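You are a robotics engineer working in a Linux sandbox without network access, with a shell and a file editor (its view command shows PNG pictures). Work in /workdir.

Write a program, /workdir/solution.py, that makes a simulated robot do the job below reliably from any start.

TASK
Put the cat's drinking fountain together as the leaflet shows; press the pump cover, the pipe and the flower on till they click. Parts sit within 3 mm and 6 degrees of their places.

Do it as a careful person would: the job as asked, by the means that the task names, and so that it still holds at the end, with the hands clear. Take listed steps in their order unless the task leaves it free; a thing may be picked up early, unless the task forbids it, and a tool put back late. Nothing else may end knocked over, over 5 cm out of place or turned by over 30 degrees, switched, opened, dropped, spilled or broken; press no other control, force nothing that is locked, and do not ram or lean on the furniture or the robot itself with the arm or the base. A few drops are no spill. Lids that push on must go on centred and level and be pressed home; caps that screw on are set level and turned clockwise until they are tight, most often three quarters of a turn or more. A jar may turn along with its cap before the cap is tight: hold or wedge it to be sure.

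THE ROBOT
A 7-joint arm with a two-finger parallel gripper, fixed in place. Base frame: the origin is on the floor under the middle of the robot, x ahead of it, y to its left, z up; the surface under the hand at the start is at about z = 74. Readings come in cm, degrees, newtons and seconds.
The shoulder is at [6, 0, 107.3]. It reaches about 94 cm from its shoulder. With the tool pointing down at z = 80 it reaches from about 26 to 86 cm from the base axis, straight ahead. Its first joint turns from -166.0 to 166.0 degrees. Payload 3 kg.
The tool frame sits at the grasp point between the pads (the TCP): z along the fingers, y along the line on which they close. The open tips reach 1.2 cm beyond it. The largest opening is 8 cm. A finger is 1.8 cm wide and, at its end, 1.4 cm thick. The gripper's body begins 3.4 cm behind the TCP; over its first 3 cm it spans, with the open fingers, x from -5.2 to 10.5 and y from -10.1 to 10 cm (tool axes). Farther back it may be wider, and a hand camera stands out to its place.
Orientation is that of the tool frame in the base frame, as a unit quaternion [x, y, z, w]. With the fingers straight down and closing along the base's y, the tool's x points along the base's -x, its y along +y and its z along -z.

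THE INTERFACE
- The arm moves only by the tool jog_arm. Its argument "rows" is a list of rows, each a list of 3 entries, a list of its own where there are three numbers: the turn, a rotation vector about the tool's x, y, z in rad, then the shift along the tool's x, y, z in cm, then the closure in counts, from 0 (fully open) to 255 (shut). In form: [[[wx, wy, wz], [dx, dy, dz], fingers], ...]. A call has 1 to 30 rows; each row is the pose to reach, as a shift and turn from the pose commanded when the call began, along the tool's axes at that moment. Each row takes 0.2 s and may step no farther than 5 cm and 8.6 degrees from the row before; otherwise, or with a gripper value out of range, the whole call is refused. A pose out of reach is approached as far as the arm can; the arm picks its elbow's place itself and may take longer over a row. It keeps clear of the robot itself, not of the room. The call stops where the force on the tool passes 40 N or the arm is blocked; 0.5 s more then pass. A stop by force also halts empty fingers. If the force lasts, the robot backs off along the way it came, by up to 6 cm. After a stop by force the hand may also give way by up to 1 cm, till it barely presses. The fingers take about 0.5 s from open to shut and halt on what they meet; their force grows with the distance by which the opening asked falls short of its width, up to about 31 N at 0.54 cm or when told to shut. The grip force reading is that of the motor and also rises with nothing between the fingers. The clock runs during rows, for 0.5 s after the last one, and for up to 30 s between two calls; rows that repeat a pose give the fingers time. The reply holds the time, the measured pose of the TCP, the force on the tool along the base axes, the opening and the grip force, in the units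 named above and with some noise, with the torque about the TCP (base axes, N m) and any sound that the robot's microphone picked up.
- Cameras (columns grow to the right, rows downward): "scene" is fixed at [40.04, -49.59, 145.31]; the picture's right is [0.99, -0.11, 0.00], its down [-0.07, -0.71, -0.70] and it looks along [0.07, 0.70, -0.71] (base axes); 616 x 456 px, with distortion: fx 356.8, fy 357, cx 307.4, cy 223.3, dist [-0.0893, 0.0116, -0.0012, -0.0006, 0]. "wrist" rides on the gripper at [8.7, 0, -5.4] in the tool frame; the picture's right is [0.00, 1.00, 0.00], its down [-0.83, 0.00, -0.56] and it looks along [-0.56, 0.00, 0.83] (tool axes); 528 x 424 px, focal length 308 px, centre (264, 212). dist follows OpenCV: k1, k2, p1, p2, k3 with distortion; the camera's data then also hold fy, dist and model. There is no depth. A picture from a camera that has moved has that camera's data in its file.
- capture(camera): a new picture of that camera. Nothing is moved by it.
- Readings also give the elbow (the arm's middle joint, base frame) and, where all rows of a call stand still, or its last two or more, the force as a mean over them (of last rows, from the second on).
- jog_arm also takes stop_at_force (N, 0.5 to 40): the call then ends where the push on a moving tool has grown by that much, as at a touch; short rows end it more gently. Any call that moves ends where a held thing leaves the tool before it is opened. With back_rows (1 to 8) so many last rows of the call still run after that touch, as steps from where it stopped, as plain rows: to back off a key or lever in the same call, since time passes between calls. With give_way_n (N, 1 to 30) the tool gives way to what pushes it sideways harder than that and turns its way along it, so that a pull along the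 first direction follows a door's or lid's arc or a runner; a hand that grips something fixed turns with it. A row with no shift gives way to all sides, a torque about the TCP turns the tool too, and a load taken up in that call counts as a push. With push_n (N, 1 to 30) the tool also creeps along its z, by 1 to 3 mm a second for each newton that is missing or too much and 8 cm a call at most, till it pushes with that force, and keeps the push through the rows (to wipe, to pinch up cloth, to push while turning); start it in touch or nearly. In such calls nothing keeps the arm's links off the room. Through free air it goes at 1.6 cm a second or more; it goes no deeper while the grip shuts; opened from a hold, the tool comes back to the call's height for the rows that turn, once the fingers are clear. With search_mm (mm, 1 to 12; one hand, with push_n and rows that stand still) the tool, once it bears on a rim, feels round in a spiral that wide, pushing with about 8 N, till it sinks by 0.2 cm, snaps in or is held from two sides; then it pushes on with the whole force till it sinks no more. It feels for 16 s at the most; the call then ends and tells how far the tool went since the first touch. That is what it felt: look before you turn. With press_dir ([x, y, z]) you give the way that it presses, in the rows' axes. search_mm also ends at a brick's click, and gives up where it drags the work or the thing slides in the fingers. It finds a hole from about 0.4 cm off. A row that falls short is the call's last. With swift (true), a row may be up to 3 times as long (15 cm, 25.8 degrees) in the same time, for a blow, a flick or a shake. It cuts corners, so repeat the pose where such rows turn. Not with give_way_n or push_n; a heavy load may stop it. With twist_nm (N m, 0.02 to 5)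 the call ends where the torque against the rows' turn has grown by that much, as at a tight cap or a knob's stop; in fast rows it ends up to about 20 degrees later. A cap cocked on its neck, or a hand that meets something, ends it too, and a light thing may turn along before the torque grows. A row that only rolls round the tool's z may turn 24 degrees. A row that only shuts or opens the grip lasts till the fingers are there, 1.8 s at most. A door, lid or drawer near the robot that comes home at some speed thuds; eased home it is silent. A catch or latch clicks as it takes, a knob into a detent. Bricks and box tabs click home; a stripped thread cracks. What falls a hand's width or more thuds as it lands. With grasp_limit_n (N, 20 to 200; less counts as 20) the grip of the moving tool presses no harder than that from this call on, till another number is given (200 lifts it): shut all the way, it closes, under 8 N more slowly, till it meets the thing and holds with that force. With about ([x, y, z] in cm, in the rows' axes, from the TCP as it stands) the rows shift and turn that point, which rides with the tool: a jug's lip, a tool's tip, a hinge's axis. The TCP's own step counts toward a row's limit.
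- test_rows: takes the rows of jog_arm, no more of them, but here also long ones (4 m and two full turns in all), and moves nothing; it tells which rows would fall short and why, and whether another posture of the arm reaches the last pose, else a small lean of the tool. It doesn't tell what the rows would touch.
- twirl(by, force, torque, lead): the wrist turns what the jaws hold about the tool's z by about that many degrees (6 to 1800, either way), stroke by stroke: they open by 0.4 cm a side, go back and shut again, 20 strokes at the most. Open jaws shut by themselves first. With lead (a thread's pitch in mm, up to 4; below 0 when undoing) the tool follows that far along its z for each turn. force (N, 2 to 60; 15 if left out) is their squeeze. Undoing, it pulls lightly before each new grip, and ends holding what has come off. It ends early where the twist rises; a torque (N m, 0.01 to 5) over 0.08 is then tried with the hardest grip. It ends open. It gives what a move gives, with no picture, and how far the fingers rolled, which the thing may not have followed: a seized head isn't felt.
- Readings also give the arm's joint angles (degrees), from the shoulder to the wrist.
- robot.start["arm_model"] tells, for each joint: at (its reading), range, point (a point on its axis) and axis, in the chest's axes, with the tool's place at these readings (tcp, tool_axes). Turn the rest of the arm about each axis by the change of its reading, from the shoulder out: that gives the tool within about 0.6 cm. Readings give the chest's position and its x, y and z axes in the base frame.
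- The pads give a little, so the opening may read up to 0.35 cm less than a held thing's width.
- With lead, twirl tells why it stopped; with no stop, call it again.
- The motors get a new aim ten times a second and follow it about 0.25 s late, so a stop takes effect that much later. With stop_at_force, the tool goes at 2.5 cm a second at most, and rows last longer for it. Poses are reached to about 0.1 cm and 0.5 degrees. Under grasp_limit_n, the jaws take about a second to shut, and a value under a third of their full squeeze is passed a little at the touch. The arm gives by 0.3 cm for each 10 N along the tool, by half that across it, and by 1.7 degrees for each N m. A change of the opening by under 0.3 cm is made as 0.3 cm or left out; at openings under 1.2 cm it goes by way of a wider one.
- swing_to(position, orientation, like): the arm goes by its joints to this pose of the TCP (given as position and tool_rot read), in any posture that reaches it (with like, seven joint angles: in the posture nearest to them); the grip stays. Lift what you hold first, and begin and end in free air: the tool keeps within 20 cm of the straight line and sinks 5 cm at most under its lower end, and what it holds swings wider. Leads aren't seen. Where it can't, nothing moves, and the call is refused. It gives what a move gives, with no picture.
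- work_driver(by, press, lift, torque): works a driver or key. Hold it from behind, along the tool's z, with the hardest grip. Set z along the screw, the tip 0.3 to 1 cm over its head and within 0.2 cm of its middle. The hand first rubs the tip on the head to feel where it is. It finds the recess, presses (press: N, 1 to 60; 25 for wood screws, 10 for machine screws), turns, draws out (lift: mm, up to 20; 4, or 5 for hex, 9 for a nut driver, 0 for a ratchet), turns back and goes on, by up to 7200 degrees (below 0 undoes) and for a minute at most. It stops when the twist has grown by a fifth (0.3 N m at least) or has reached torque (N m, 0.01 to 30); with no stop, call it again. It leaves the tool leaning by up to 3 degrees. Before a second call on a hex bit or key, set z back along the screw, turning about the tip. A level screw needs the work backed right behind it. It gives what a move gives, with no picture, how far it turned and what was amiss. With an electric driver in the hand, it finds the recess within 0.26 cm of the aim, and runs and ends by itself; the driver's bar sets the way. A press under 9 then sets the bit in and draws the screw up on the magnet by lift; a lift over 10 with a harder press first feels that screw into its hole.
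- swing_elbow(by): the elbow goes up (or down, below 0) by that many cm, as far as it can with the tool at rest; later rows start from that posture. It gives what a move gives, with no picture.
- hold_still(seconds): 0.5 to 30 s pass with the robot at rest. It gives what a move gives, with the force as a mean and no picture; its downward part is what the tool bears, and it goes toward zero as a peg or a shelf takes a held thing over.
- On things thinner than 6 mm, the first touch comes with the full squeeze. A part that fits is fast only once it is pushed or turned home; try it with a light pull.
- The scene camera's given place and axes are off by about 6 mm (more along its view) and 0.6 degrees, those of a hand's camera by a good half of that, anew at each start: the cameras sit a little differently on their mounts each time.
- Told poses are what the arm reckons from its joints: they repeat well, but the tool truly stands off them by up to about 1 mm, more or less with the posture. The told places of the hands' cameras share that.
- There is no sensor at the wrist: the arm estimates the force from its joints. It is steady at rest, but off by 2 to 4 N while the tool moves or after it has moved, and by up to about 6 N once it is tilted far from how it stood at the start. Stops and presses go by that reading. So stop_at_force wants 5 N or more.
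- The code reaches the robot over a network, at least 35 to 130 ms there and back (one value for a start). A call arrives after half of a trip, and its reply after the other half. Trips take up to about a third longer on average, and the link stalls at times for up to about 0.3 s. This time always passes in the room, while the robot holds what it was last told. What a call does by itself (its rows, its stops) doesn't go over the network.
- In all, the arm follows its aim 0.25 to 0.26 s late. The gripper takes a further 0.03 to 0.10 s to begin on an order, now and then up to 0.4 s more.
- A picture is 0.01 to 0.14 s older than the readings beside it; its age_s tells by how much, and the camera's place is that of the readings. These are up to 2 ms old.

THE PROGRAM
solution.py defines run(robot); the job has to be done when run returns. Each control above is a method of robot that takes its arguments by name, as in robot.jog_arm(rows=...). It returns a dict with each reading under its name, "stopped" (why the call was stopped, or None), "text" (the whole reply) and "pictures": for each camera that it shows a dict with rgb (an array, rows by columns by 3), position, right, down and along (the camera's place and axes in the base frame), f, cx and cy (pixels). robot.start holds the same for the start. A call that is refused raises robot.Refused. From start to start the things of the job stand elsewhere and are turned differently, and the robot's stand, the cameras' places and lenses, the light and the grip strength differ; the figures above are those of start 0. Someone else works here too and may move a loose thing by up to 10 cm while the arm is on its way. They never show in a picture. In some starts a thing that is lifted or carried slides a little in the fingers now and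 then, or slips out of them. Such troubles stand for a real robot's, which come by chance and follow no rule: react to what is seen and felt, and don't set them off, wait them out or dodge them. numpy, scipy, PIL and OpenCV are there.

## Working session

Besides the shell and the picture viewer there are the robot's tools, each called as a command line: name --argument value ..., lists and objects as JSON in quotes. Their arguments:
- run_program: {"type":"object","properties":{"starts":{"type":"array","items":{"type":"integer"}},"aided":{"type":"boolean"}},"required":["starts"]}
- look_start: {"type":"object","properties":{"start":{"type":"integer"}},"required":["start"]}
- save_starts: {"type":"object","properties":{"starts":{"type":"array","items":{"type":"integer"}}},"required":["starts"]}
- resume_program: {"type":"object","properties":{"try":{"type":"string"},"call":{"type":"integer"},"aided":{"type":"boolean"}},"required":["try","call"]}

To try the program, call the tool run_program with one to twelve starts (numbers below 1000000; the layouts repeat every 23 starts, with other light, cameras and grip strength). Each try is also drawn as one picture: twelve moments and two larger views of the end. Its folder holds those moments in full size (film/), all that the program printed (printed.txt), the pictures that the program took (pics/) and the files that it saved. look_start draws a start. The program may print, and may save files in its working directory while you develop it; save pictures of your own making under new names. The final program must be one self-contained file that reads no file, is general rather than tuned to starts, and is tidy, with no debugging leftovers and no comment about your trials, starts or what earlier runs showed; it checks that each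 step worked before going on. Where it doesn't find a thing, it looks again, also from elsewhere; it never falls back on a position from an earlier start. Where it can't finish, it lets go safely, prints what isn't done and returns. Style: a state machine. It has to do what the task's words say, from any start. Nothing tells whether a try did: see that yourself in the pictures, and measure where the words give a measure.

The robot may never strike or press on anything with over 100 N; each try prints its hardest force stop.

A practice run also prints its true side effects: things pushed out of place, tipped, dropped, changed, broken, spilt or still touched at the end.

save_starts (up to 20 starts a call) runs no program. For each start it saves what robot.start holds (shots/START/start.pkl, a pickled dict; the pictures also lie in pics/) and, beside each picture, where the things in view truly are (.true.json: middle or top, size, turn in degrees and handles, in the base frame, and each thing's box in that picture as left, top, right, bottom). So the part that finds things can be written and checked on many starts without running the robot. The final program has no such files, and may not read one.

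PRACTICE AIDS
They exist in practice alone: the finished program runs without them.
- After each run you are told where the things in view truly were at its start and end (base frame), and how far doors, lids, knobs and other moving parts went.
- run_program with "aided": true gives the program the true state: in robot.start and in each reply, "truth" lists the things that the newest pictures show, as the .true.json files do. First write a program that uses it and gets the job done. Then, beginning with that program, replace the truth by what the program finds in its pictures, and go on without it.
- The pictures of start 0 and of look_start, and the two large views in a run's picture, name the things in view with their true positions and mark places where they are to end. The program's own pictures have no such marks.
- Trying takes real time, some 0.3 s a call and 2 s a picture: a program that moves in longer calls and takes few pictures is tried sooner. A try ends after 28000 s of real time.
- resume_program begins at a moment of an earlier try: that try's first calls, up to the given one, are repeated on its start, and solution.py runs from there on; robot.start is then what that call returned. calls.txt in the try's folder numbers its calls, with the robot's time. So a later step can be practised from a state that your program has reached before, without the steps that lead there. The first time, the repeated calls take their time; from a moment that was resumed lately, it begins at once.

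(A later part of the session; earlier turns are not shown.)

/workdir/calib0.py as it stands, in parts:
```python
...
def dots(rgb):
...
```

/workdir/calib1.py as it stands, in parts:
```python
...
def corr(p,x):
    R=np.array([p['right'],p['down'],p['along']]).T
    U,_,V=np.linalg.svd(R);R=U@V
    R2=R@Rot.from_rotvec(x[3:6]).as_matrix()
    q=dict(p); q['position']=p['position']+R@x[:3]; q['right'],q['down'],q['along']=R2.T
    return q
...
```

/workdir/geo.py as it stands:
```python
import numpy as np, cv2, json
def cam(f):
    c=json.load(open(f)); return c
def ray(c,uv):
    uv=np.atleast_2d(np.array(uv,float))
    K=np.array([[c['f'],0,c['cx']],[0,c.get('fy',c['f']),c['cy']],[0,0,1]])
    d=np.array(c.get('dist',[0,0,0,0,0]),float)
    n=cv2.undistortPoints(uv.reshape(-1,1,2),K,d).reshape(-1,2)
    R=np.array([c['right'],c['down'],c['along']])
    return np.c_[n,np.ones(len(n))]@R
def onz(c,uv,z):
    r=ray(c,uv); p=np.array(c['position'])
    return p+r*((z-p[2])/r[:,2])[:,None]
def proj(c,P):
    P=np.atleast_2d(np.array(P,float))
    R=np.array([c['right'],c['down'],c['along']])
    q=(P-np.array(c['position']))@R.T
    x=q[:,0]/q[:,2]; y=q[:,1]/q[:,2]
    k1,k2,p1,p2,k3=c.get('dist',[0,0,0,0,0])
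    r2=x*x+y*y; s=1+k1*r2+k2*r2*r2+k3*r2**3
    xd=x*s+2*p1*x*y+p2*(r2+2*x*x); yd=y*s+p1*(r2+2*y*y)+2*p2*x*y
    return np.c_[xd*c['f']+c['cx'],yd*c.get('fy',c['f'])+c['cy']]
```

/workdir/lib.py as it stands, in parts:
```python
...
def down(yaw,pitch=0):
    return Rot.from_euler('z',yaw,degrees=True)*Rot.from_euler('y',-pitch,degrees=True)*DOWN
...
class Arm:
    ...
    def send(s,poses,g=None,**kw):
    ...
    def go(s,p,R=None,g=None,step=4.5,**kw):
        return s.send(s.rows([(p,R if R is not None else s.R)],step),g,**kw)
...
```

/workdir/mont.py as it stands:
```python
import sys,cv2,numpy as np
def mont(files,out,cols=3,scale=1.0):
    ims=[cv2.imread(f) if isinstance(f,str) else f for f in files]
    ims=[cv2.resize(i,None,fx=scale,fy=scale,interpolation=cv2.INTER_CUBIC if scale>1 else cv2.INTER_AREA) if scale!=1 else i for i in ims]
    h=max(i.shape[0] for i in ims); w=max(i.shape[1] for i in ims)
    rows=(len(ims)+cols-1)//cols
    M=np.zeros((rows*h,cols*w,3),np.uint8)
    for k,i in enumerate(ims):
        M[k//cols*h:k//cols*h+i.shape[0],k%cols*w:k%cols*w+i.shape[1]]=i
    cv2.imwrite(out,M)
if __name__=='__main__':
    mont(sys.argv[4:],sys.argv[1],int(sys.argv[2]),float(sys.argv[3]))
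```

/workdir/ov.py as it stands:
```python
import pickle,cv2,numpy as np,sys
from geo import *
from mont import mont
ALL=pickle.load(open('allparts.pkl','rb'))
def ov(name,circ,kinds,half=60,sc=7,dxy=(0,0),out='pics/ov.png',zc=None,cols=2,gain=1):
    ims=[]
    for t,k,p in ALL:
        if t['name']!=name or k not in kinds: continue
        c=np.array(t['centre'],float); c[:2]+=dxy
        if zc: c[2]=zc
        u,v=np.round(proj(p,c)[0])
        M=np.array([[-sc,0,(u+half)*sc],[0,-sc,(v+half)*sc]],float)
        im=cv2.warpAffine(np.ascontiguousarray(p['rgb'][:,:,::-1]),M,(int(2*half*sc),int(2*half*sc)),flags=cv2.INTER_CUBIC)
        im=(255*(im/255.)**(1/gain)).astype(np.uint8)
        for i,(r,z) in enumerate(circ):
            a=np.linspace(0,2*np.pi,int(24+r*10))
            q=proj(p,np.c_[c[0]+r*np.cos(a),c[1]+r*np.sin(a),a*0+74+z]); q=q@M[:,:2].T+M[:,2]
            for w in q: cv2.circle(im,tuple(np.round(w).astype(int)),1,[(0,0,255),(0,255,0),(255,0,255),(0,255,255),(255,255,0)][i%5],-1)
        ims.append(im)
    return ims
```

View /workdir/pics/ov.png

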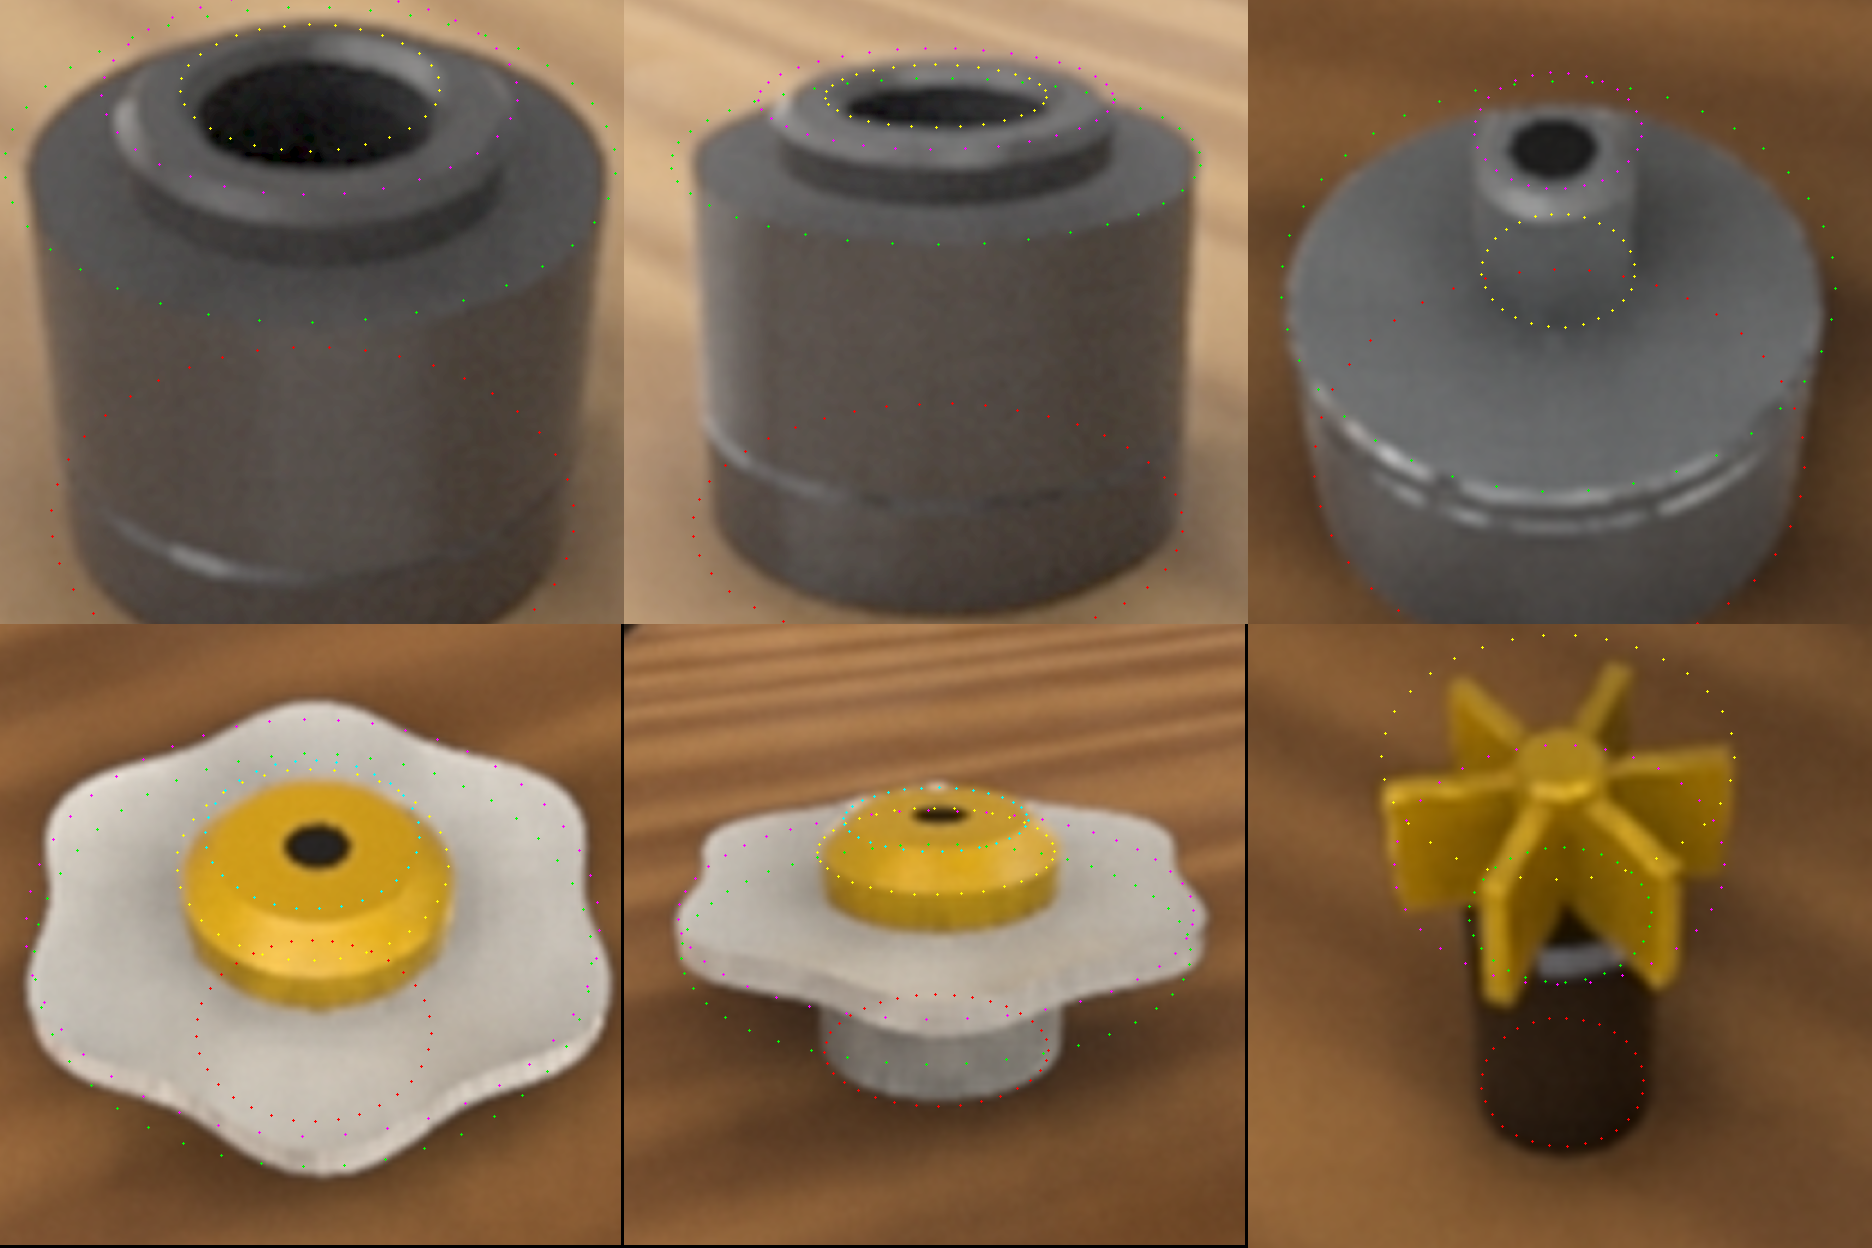

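```bash
cd /workdir; python3 - <<'E'
from ov import *
B=[(8.9,7.8),(8.4,7.8),(8.0,5.6),(2.2,1.0),(1.85,0.4)]
ims=ov('fountain basin',B,['yaw','top'],half=210,sc=2.2,gain=1.5,zc=79)
ims=[ims[1],ims[3]]
ims+=ov('filter tray',[(8.25,1.2),(1.3,2.0),(0.85,2.0),(7.1,0.3),(1.3,0.3)],['near'],half=210,sc=2.2)
ims+=ov('drinking dish',[(8.9,1.3),(1.4,2.8),(0.9,2.8),(7.2,0.9),(1.4,0.9)],['near'],half=210,sc=2.2)
mont(ims,'pics/ov.png',2)
E
```

```text
(no output)
```

View /workdir/pics/ov.png

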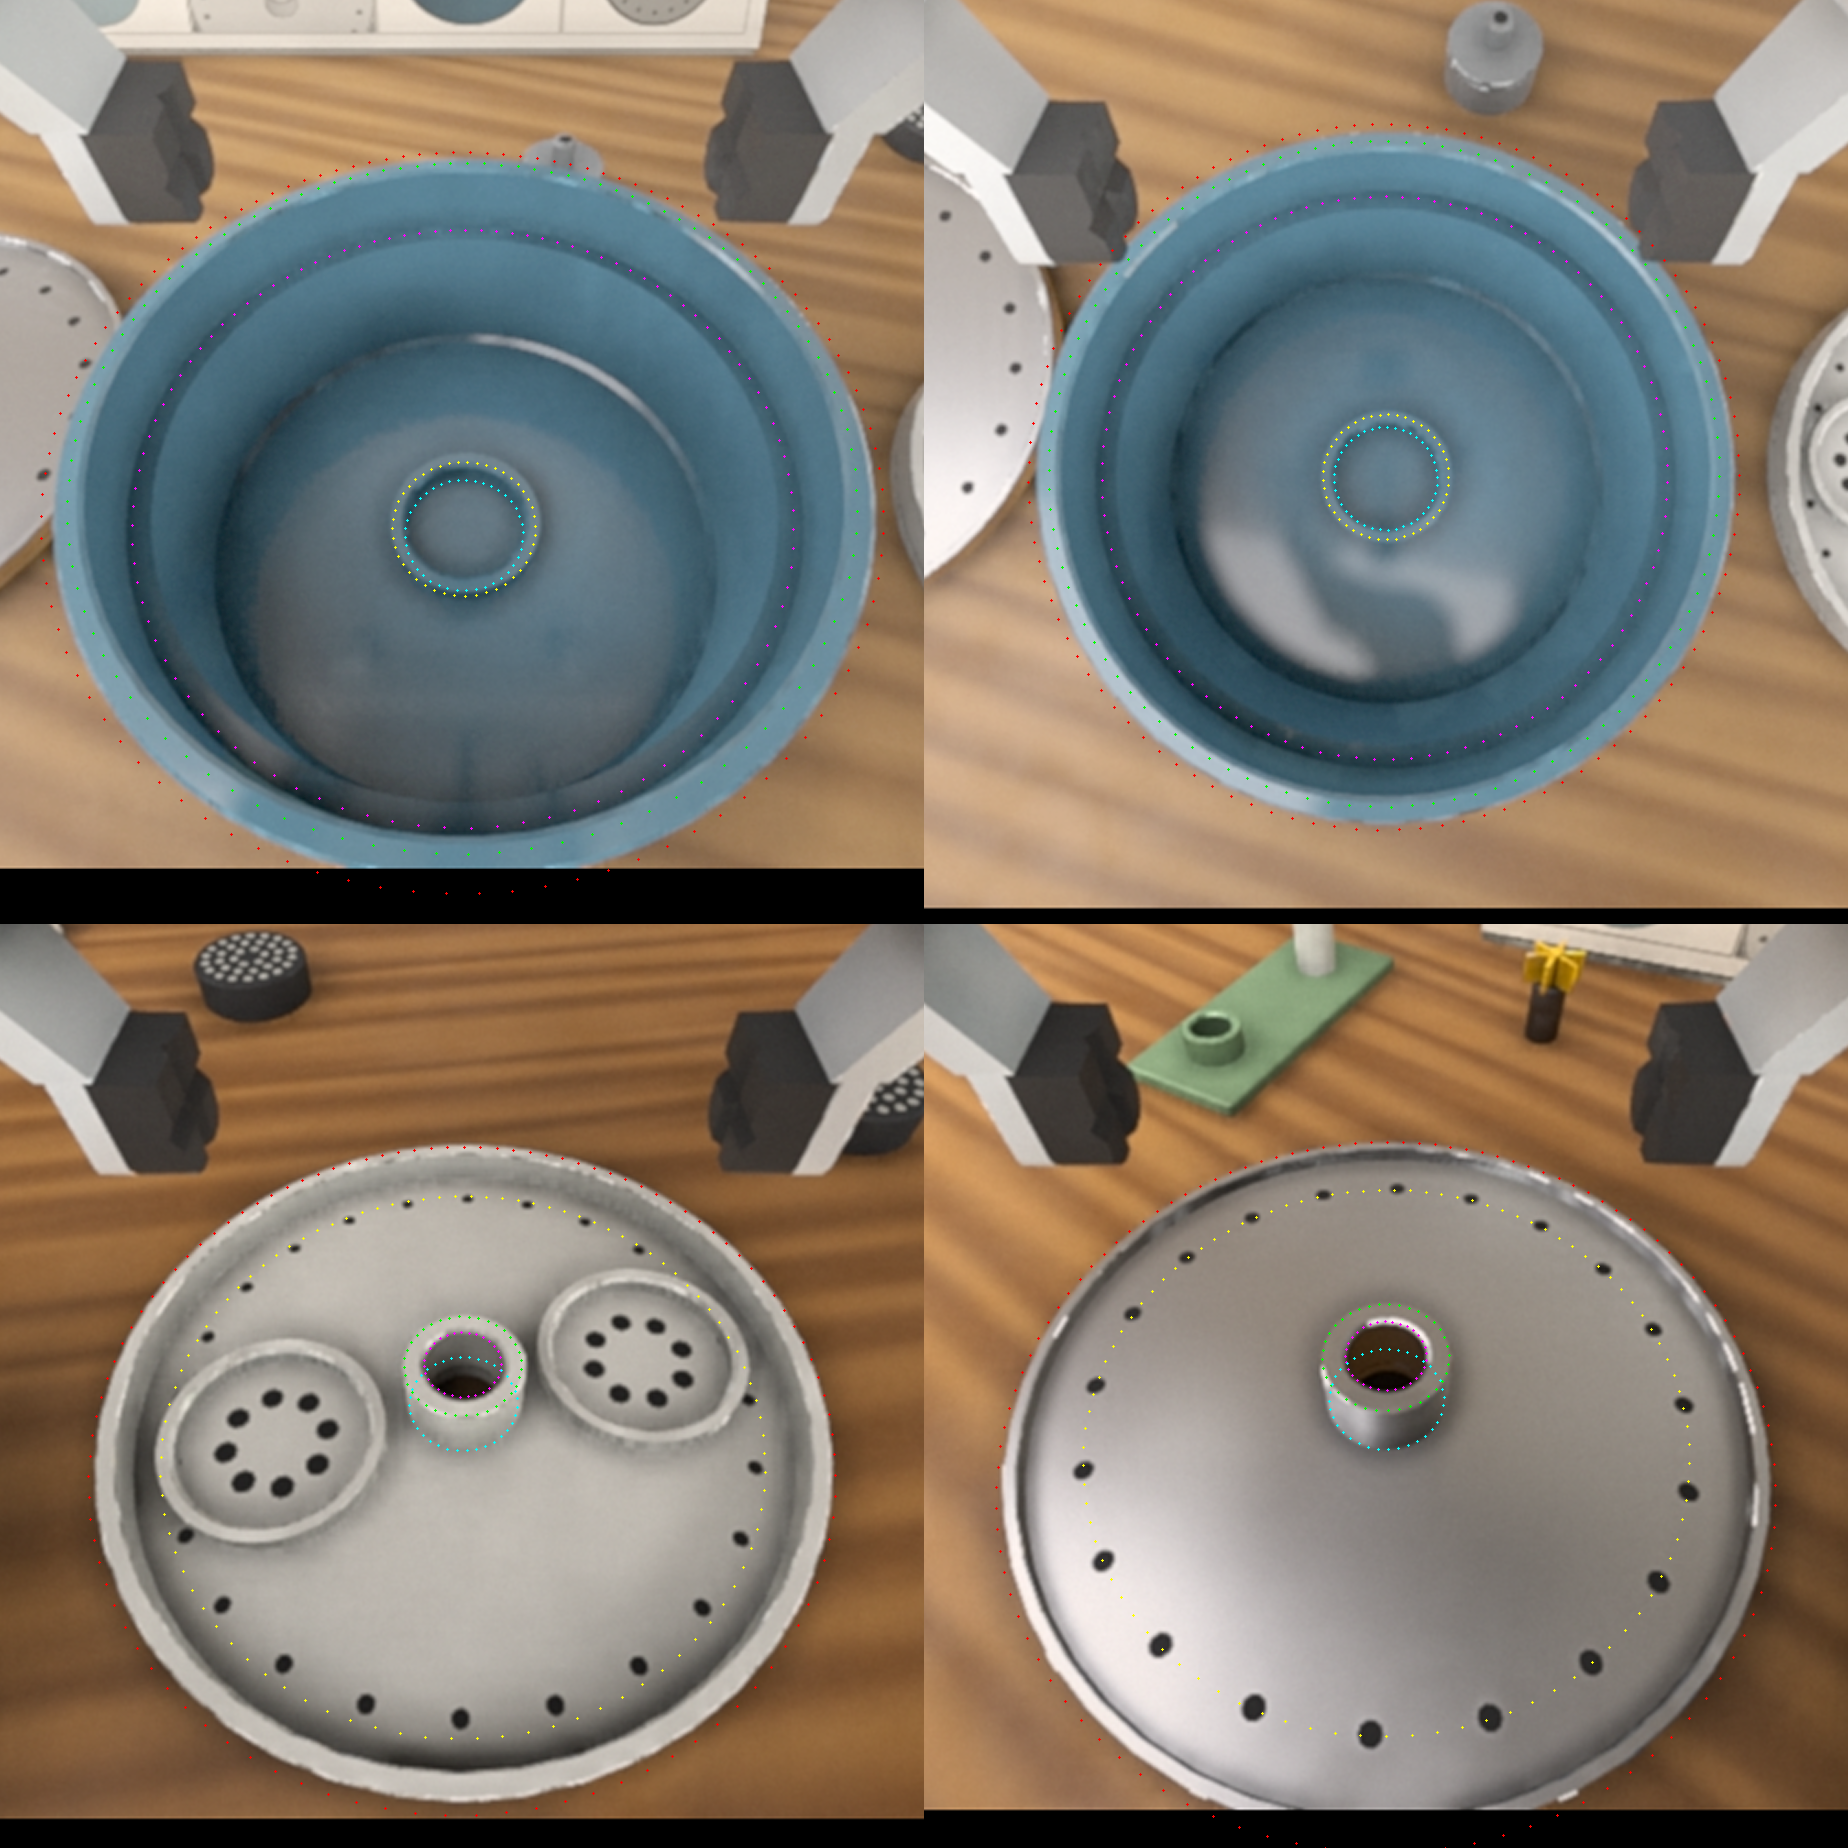

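```bash
cd /workdir; cat > explore4.py <<'E'
import pickle
def run(robot):
    a=Arm(robot)
    T=robot.start['truth']
    out=[]
    def snap(t,k):
        robot.hold_still(seconds=0.5)
        p=robot.capture(camera='wrist')['pictures']['wrist']; out.append((t,k,p,a.last['position'],a.last['tool_rot'],a.p.copy(),a.R.as_quat()))
    t=[t for t in T if t['name']=='drinking dish'][0]
    c=np.array(t['centre']); yaw=np.degrees(np.arctan2(c[1],c[0]-6)); c[2]=84
    a.go([c[0],c[1],100],down(yaw))
    a.go(c+[0,0,14]); snap(t,'high')
    for dy in (-90,0,90):
        a.go(c,down(yaw+dy)); snap(t,'yaw')
    for d in ([0,7,3],[0,-7,3],[5,0,3],[-7,0,3]):
        a.go(c+Rot.from_euler('z',yaw,degrees=True).apply(d),down(yaw)); snap(t,'shift')
    for pt in (-20,20):
        a.go(c,down(yaw,pt)); snap(t,'tilt')
    pickle.dump(out,open('parts.pkl','wb'))
E
cat lib.py explore4.py > solution.py
```

```text
(no output)
```

run_program --starts '[0,3,4,7]' --aided true

```text
start 0: the program ran to its end; ended at 34 s after 31 calls; force stops 0; side effects: none; picture: runs/006_start0/film.png
truly, at the start (base frame, cm): fountain basin middle [54.6, 9.2, 77.9], turned -100.0 degrees; fountain pump middle [61.3, 59.9, 75.6], turned -137.0 degrees; pump impeller middle [72.3, 34.4, 75.6], turned 36.0 degrees; foam ring middle [37.7, 50.3, 75.1], turned -175.0 degrees; filter tray middle [58.4, -12.9, 75.0], turned 91.0 degrees; carbon filter middle [66.4, -28.5, 74.7], turned 6.0 degrees; carbon filter middle [79.3, -9.3, 74.7], turned 95.0 degrees; drinking dish middle [54.5, 30.5, 75.4], turned 84.0 degrees; pump cover middle [71.6, 8.1, 75.5], turned 102.0 degrees; riser pipe middle [71.0, 44.4, 77.7], turned -87.0 degrees; flower spout middle [45.6, -25.8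, 75.2], turned 103.0 degrees
truly, at the end (base frame, cm): fountain basin middle [54.6, 9.2, 77.9], turned -100.0 degrees; fountain pump middle [61.3, 59.9, 75.6], turned -137.0 degrees; pump impeller middle [72.3, 34.4, 75.6], turned 36.0 degrees; foam ring middle [37.7, 50.3, 75.1], turned -175.0 degrees; filter tray middle [58.4, -12.9, 75.0], turned 91.0 degrees; carbon filter middle [66.4, -28.5, 74.7], turned 6.0 degrees; carbon filter middle [79.3, -9.3, 74.7], turned 95.0 degrees; drinking dish middle [54.5, 30.5, 75.4], turned 84.0 degrees; pump cover middle [71.6, 8.1, 75.5], turned 102.0 degrees; riser pipe middle [71.0, 44.4, 77.7], turned -87.0 degrees; flower spout middle [45.6, -25.8, 75.2], turned 103.0 degrees; drying stand middle [67.5, 44.3, 75.1], turned -177.0 degrees; leaflet middle [91.0, 21.1, 87.3], turned -79.0 degrees

start 3: the program ran to its end; ended at 33 s after 31 calls; force stops 0; side effects: none; picture: runs/006_start3/film.png
truly, at the start (base frame, cm): fountain basin middle [54.6, -25.1, 77.9], turned -102.0 degrees; fountain pump middle [45.5, 15.6, 75.6], turned 117.0 degrees; pump impeller middle [81.8, -0.5, 75.6], turned -18.0 degrees; foam ring middle [81.1, 8.2, 75.1], turned -37.0 degrees; filter tray middle [49.4, -44.4, 75.0], turned -8.0 degrees; carbon filter middle [34.3, -48.7, 74.7], turned 110.0 degrees; carbon filter middle [73.4, -53.0, 74.7], turned -140.0 degrees; drinking dish middle [45.0, 0.6, 75.4], turned -91.0 degrees; pump cover middle [31.4, -31.2, 75.5], turned 89.0 degrees; riser pipe middle [71.5, 5.9, 77.7], turned -95.0 degrees; flower spout middle [55.8, -60.7, 75.2], turned -134.0 degrees
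truly, at the end (base frame, cm): fountain basin middle [54.6, -25.1, 77.9], turned -102.0 degrees; fountain pump middle [45.5, 15.6, 75.6], turned 117.0 degrees; pump impeller middle [81.8, -0.5, 75.6], turned -18.0 degrees; foam ring middle [81.1, 8.2, 75.1], turned -37.0 degrees; filter tray middle [49.4, -44.4, 75.0], turned -8.0 degrees; carbon filter middle [34.3, -48.7, 74.7], turned 110.0 degrees; drinking dish middle [45.0, 0.6, 75.4], turned -91.0 degrees; pump cover middle [31.4, -31.2, 75.5], turned 89.0 degrees; riser pipe middle [71.5, 5.9, 77.7], turned -95.0 degrees; drying stand middle [68.0, 6.2, 75.1], turned 175.0 degrees

start 4: the program ran to its end; ended at 36 s after 31 calls; force stops 0; side effects: none; picture: runs/006_start4/film.png
truly, at the start (base frame, cm): fountain basin middle [61.6, 15.9, 77.9], turned -59.0 degrees; fountain pump middle [70.2, 53.7, 75.6], turned -15.0 degrees; pump impeller middle [54.5, 43.6, 75.6], turned -109.0 degrees; foam ring middle [29.4, 43.0, 75.1], turned -37.0 degrees; filter tray middle [72.2, -2.2, 75.0], turned 11.0 degrees; carbon filter middle [66.1, -23.6, 74.7], turned 27.0 degrees; carbon filter middle [80.3, -15.3, 74.7], turned -86.0 degrees; drinking dish middle [44.7, 30.9, 75.4], turned -69.0 degrees; pump cover middle [74.5, 22.9, 75.5], turned 34.0 degrees; riser pipe middle [49.0, 52.7, 77.7], turned -57.0 degrees; flower spout middle [87.3, 2.0, 75.2], turned -160.0 degrees
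truly, at the end (base frame, cm): fountain basin middle [61.6, 15.9, 77.9], turned -59.0 degrees; fountain pump middle [70.2, 53.7, 75.6], turned -15.0 degrees; pump impeller middle [54.5, 43.6, 75.6], turned -109.0 degrees; foam ring middle [29.4, 43.0, 75.1], turned -37.0 degrees; filter tray middle [72.2, -2.2, 75.0], turned 11.0 degrees; carbon filter middle [66.1, -23.6, 74.7], turned 27.0 degrees; carbon filter middle [80.3, -15.3, 74.7], turned -86.0 degrees; drinking dish middle [44.7, 30.9, 75.4], turned -69.0 degrees; pump cover middle [74.5, 22.9, 75.5], turned 34.0 degrees; riser pipe middle [49.0, 52.7, 77.7], turned -57.0 degrees; flower spout middle [87.3, 2.0, 75.2], turned -160.0 degrees; drying stand middle [46.1, 50.8, 75.1], turned -147.0 degrees

start 7: the program ran to its end; ended at 35 s after 31 calls; force stops 0; side effects: none; picture: runs/006_start7/film.png
truly, at the start (base frame, cm): fountain basin middle [59.2, -6.2, 77.9], turned -93.0 degrees; fountain pump middle [85.3, 27.4, 75.6], turned -166.0 degrees; pump impeller middle [76.1, 18.2, 75.6], turned 99.0 degrees; foam ring middle [73.6, 35.8, 75.1], turned -83.0 degrees; filter tray middle [58.0, -26.0, 75.0], turned 2.0 degrees; carbon filter middle [75.6, -33.8, 74.7], turned 150.0 degrees; carbon filter middle [51.0, -54.3, 74.7], turned 27.0 degrees; drinking dish middle [52.9, 13.8, 75.4], turned 89.0 degrees; pump cover middle [74.4, -8.6, 75.5], turned -45.0 degrees; riser pipe middle [60.5, 33.0, 77.7], turned -128.0 degrees; flower spout middle [43.9, -39.5, 75.2], turned 75.0 degrees
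truly, at the end (base frame, cm): fountain basin middle [59.2, -6.2, 77.9], turned -93.0 degrees; fountain pump middle [85.3, 27.4, 75.6], turned -166.0 degrees; pump impeller middle [76.1, 18.2, 75.6], turned 99.0 degrees; foam ring middle [73.6, 35.8, 75.1], turned -83.0 degrees; filter tray middle [58.0, -26.0, 75.0], turned 2.0 degrees; carbon filter middle [75.6, -33.8, 74.7], turned 150.0 degrees; carbon filter middle [51.0, -54.3, 74.7], turned 27.0 degrees; drinking dish middle [52.9, 13.8, 75.4], turned 89.0 degrees; pump cover middle [74.4, -8.6, 75.5], turned -45.0 degrees; riser pipe middle [60.5, 33.0, 77.7], turned -128.0 degrees; flower spout middle [43.9, -39.5, 75.2], turned 75.0 degrees; drying stand middle [57.7, 35.1, 75.1], turned 142.0 degrees; leaflet middle [92.9, -2.3, 87.3], turned -104.0 degrees
```

```bash
cd /workdir; cat > calib2.py <<'E'
import cv2,pickle,numpy as np
from geo import *
from scipy.optimize import least_squares
from scipy.spatial.transform import Rotation as Rot
np.set_printoptions(precision=3,suppress=True,linewidth=200)
exec(open('calib0.py').read().split("def dots")[1].split("for t,k")[0].join(["def dots",""]))
exec(open('calib1.py').read().split("def corr")[1].split("obs=")[0].join(["def corr",""]))
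for st in (0,3,4,7):
    D=pickle.load(open(f'runs/006_start{st}/parts.pkl','rb'))
    obs=[];M=[]
    for t,k,p,pos,q,cp,cq in D:
        uv=dots(p['rgb']); P=onz(p,uv,74.9)[:,:2]-t['centre'][:2]
        r=np.hypot(*P.T); s=(r>6.5)&(r<8.1)
        ang=np.degrees(np.arctan2(P[s,1],P[s,0])); idx=np.round((ang-t['yaw'])/18)
        obs.append((p,uv[s],idx,k)); c=t['centre']
        R=Rot.from_quat(q); Rc=Rot.from_matrix(np.array([p['right'],p['down'],p['along']]).T)
        M.append(np.r_[R.inv().apply(p['position']-np.array(pos)),(R.inv()*Rc).as_rotvec(),np.array(pos)-cp,np.degrees((Rot.from_quat(cq).inv()*R).as_rotvec())])
    M=np.array(M); print('start',st,'mount',M[:,:6].mean(0),M[:,:6].std(0)); 
    if st==0: print(M[:,6:])
    def res(x,use):
        out=[]
        for p,uv,idx,k in obs:
            if k not in use: continue
            a=np.radians(idx*18+x[9]); P=np.c_[x[6]+x[10]*np.cos(a),x[7]+x[10]*np.sin(a),np.full(len(a),x[8])]
            q=corr(p,x); q['cx']+=x[11]; q['cy']+=x[12]; q['f']+=x[13]
            out.append((proj(q,P)-uv).ravel())
        return np.r_[np.concatenate(out),x[:3]/30,x[3:6]/0.5,x[11:14]*PR]
    for use,PR in ((['yaw','high','shift','tilt'],100),(['yaw','high','shift','tilt'],0.01)):
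        s=least_squares(res,[0,0,0,0,0,0,c[0],c[1],74.9,t['yaw'],7.4,0,0,0],args=(use,),loss='soft_l1',f_scale=0.3,x_scale='jac')
        X=s.x; print(X[:3],np.degrees(X[3:6]).round(2),X[6:8]-c[:2],X[8:],np.sqrt(np.mean(s.fun**2)).round(3))
        if PR==100: X0=X
    for p,uv,idx,k in obs:
        q=corr(p,X0); 
        def f(x):
            a=np.radians(idx*18+X0[9]); P=Rot.from_rotvec(x[3:]).apply(np.c_[np.cos(a),np.sin(a),0*a]*X0[10])+X0[6:9]+x[:3]
            return (proj(q,P)-uv).ravel()
        s=least_squares(f,np.zeros(6),loss='soft_l1',f_scale=0.2); print('   ',k,len(uv),s.x[:3],np.degrees(s.x[3:]),np.median(abs(s.fun)).round(3))
E
python3 calib2.py
```

```text
start 0 mount [ 8.628 -0.023 -5.227 -0.467 -0.468  1.519] [0.025 0.033 0.03  0.002 0.002 0.003]
[[ 0.06  -0.04   0.05  -0.142  0.078 -0.104]
 [ 0.1   -0.05   0.04   0.156  0.045  0.318]
 [ 0.01  -0.01   0.     0.362 -0.015 -0.104]
 [ 0.04   0.04   0.02  -0.045  0.156 -0.094]
 [ 0.036  0.014  0.03  -0.078 -0.142  0.116]
 [ 0.024 -0.034  0.03  -0.298 -0.205 -0.104]
 [-0.023  0.048 -0.03   0.     0.     0.006]
 [ 0.006  0.016  0.03   0.095 -0.33   0.006]
 [ 0.02   0.03   0.09  -0.085  0.336 -0.157]
 [ 0.06   0.02   0.     0.177  0.16  -0.173]]
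[-0.104  0.338 -0.661] [ 0.27 -0.    0.13] [ 0.014 -0.009] [74.905 83.662  7.412 -0.    -0.     0.   ] 0.325
[-0.112  0.331 -0.673] [ 0.36 -0.05  0.12] [ 0.014 -0.009] [74.9   83.667  7.414 -0.383 -0.576  0.349] 0.309
    high 19 [ 0.011 -0.023 -0.031] [-0.116  0.017 -0.003] 0.023
    yaw 20 [-0.011  0.017  0.008] [-0.081 -0.044 -0.008] 0.029
    yaw 20 [ 0.008 -0.007  0.011] [-0.021  0.002  0.009] 0.025
    yaw 20 [-0.011 -0.007 -0.001] [-0.061  0.101  0.003] 0.03
    shift 20 [ 0.003  0.006 -0.021] [ 0.001 -0.085 -0.002] 0.031
    shift 20 [0.01  0.009 0.003] [0.024 0.024 0.021] 0.03
    shift 13 [-0.005 -0.015  0.006] [0.13  0.08  0.054] 0.033
    shift 19 [-0.016  0.014  0.006] [0.006 0.011 0.015] 0.038
    tilt 20 [ 0.005 -0.007  0.01 ] [ 0.051 -0.035  0.006] 0.023
    tilt 16 [ 0.007  0.003 -0.009] [-0.051 -0.046 -0.018] 0.053
start 3 mount [ 8.63  -0.01  -5.212 -0.469 -0.468  1.52 ] [0.039 0.052 0.033 0.002 0.002 0.002]
[-0.068  0.091  0.185] [ 0.35  0.3  -0.19] [0.033 0.066] [ 74.874 -91.255   7.392  -0.     -0.      0.   ] 0.303
[-0.099  0.09   0.189] [ 0.35  0.18 -0.21] [0.033 0.068] [ 74.874 -91.223   7.391  -1.294  -0.044  -0.02 ] 0.271
    high 20 [ 0.005 -0.044  0.016] [-0.044  0.082 -0.018] 0.047
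    yaw 20 [ 0.003 -0.011 -0.005] [ 0.041 -0.12  -0.001] 0.035
    yaw 20 [-0.014 -0.004  0.006] [0.003 0.059 0.006] 0.041
    yaw 20 [ 0.008  0.009 -0.001] [-0.17   0.019 -0.001] 0.044
    shift 20 [ 0.008 -0.005 -0.016] [-0.007  0.006 -0.017] 0.039
    shift 20 [-0.015 -0.008  0.033] [0.046 0.111 0.031] 0.034
    shift 13 [-0.    -0.004  0.012] [0.11  0.034 0.044] 0.037
    shift 20 [-0.011  0.012  0.02 ] [ 0.009  0.055 -0.003] 0.041
    tilt 20 [-0.002 -0.021 -0.006] [ 0.017 -0.001 -0.035] 0.031
    tilt 16 [-0.017  0.042  0.015] [0.045 0.106 0.04 ] 0.064
start 4 mount [ 8.627 -0.026 -5.229 -0.467 -0.468  1.52 ] [0.024 0.03  0.028 0.002 0.002 0.001]
[-0.137  0.276 -0.573] [-0.03  0.38 -0.01] [-0.074 -0.095] [ 74.895 -68.957   7.391  -0.     -0.      0.   ] 1.329
[-0.156  0.265 -0.556] [ 0.08  0.25 -0.04] [-0.075 -0.095] [ 74.894 -68.934   7.392  -1.108  -0.795  -0.106] 1.321
    high 20 [ 0.019 -0.01  -0.008] [0.006 0.082 0.005] 0.036
    yaw 20 [-0.001  0.002 -0.003] [-0.091 -0.156  0.02 ] 0.05
    yaw 20 [-0.008  0.006  0.009] [0.039 0.086 0.03 ] 0.038
    yaw 20 [0.    0.004 0.001] [-0.178  0.217  0.02 ] 0.043
    shift 20 [ 0.016 -0.006 -0.023] [0.054 0.013 0.029] 0.037
    shift 20 [-0.007 -0.005  0.016] [0.054 0.133 0.046] 0.022
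    shift 13 [ 0.033 -0.032  0.007] [0.063 0.123 0.044] 0.032
    shift 20 [-0.01  -0.012 -0.013] [0.048 0.065 0.002] 0.035
    tilt 21 [ 0.018 -0.025  0.017] [ 0.074  0.067 -0.049] 0.031
    tilt 17 [-0.016  0.019  0.002] [-0.025  0.075  0.057] 0.083
start 7 mount [ 8.633 -0.033 -5.239 -0.469 -0.469  1.519] [0.03  0.023 0.018 0.002 0.002 0.002]
[-0.282 -0.159  0.09 ] [-0.09  0.45 -0.3 ] [0.049 0.024] [74.929 89.025  7.411 -0.    -0.     0.   ] 0.303
[-0.283 -0.17   0.113] [ 0.02  0.44 -0.3 ] [0.048 0.024] [74.93  89.024  7.412 -0.041 -0.828 -0.281] 0.297
    high 20 [ 0.008  0.017 -0.017] [0.015 0.025 0.032] 0.045
    yaw 20 [ 0.017 -0.012 -0.034] [ 0.185 -0.097  0.017] 0.039
    yaw 20 [-0.004 -0.005  0.01 ] [ 0.027 -0.033 -0.005] 0.031
    yaw 20 [-0.006  0.016  0.   ] [-0.016 -0.188 -0.002] 0.046
    shift 20 [-0.005 -0.007 -0.011] [ 0.004 -0.106 -0.002] 0.034
    shift 20 [-0.    -0.007 -0.001] [ 0.043 -0.001  0.042] 0.031
    shift 13 [-0.002 -0.032 -0.001] [0.078 0.006 0.044] 0.037
    shift 20 [-0.009 -0.007  0.002] [ 0.04  -0.022 -0.009] 0.017
    tilt 20 [-0.004  0.006  0.009] [ 0.065 -0.08   0.02 ] 0.021
    tilt 16 [-0.014  0.006  0.019] [-0.081 -0.038 -0.059] 0.059
```

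```bash
cd /workdir; cat > explore5.py <<'E'
import pickle
def run(robot):
    a=Arm(robot)
    out=[]
    def snap(k,cam='wrist'):
        r=robot.capture(camera=cam); out.append((k,r['pictures'][cam],r['truth'],a.last['position'],a.last['tool_rot'],a.last['joint angles']))
    az0=np.degrees(np.arctan2(a.p[1],a.p[0]-6))
    azs=[-50,-25,0,25,50,72]
    if az0>10: azs=azs[::-1]
    for az in azs:
        z=Rot.from_euler('z',az,degrees=True)
        a.go(z.apply([52,0,106])+[6,0,0],down(az,-20)); a.send([(a.p,a.R)]*2); snap('survey')
    b=[t for t in robot.start['truth'] if t['name']=='fountain basin'][0]['centre']
    az=np.degrees(np.arctan2(b[1],b[0]-6))
    a.go([b[0],b[1],104],down(az)); r=robot.swing_elbow(by=30); print(a.last['joint angles'],r['joint angles'],r['stopped'],r['time_s']-a.last['time_s'])
    a.go(Rot.from_euler('z',az,degrees=True).apply([68,0,104])+[6,0,0],down(az,10)); snap('leaf')
    pickle.dump(out,open('survey.pkl','wb'))
E
cat lib.py explore5.py > solution.py
```

```text
(no output)
```

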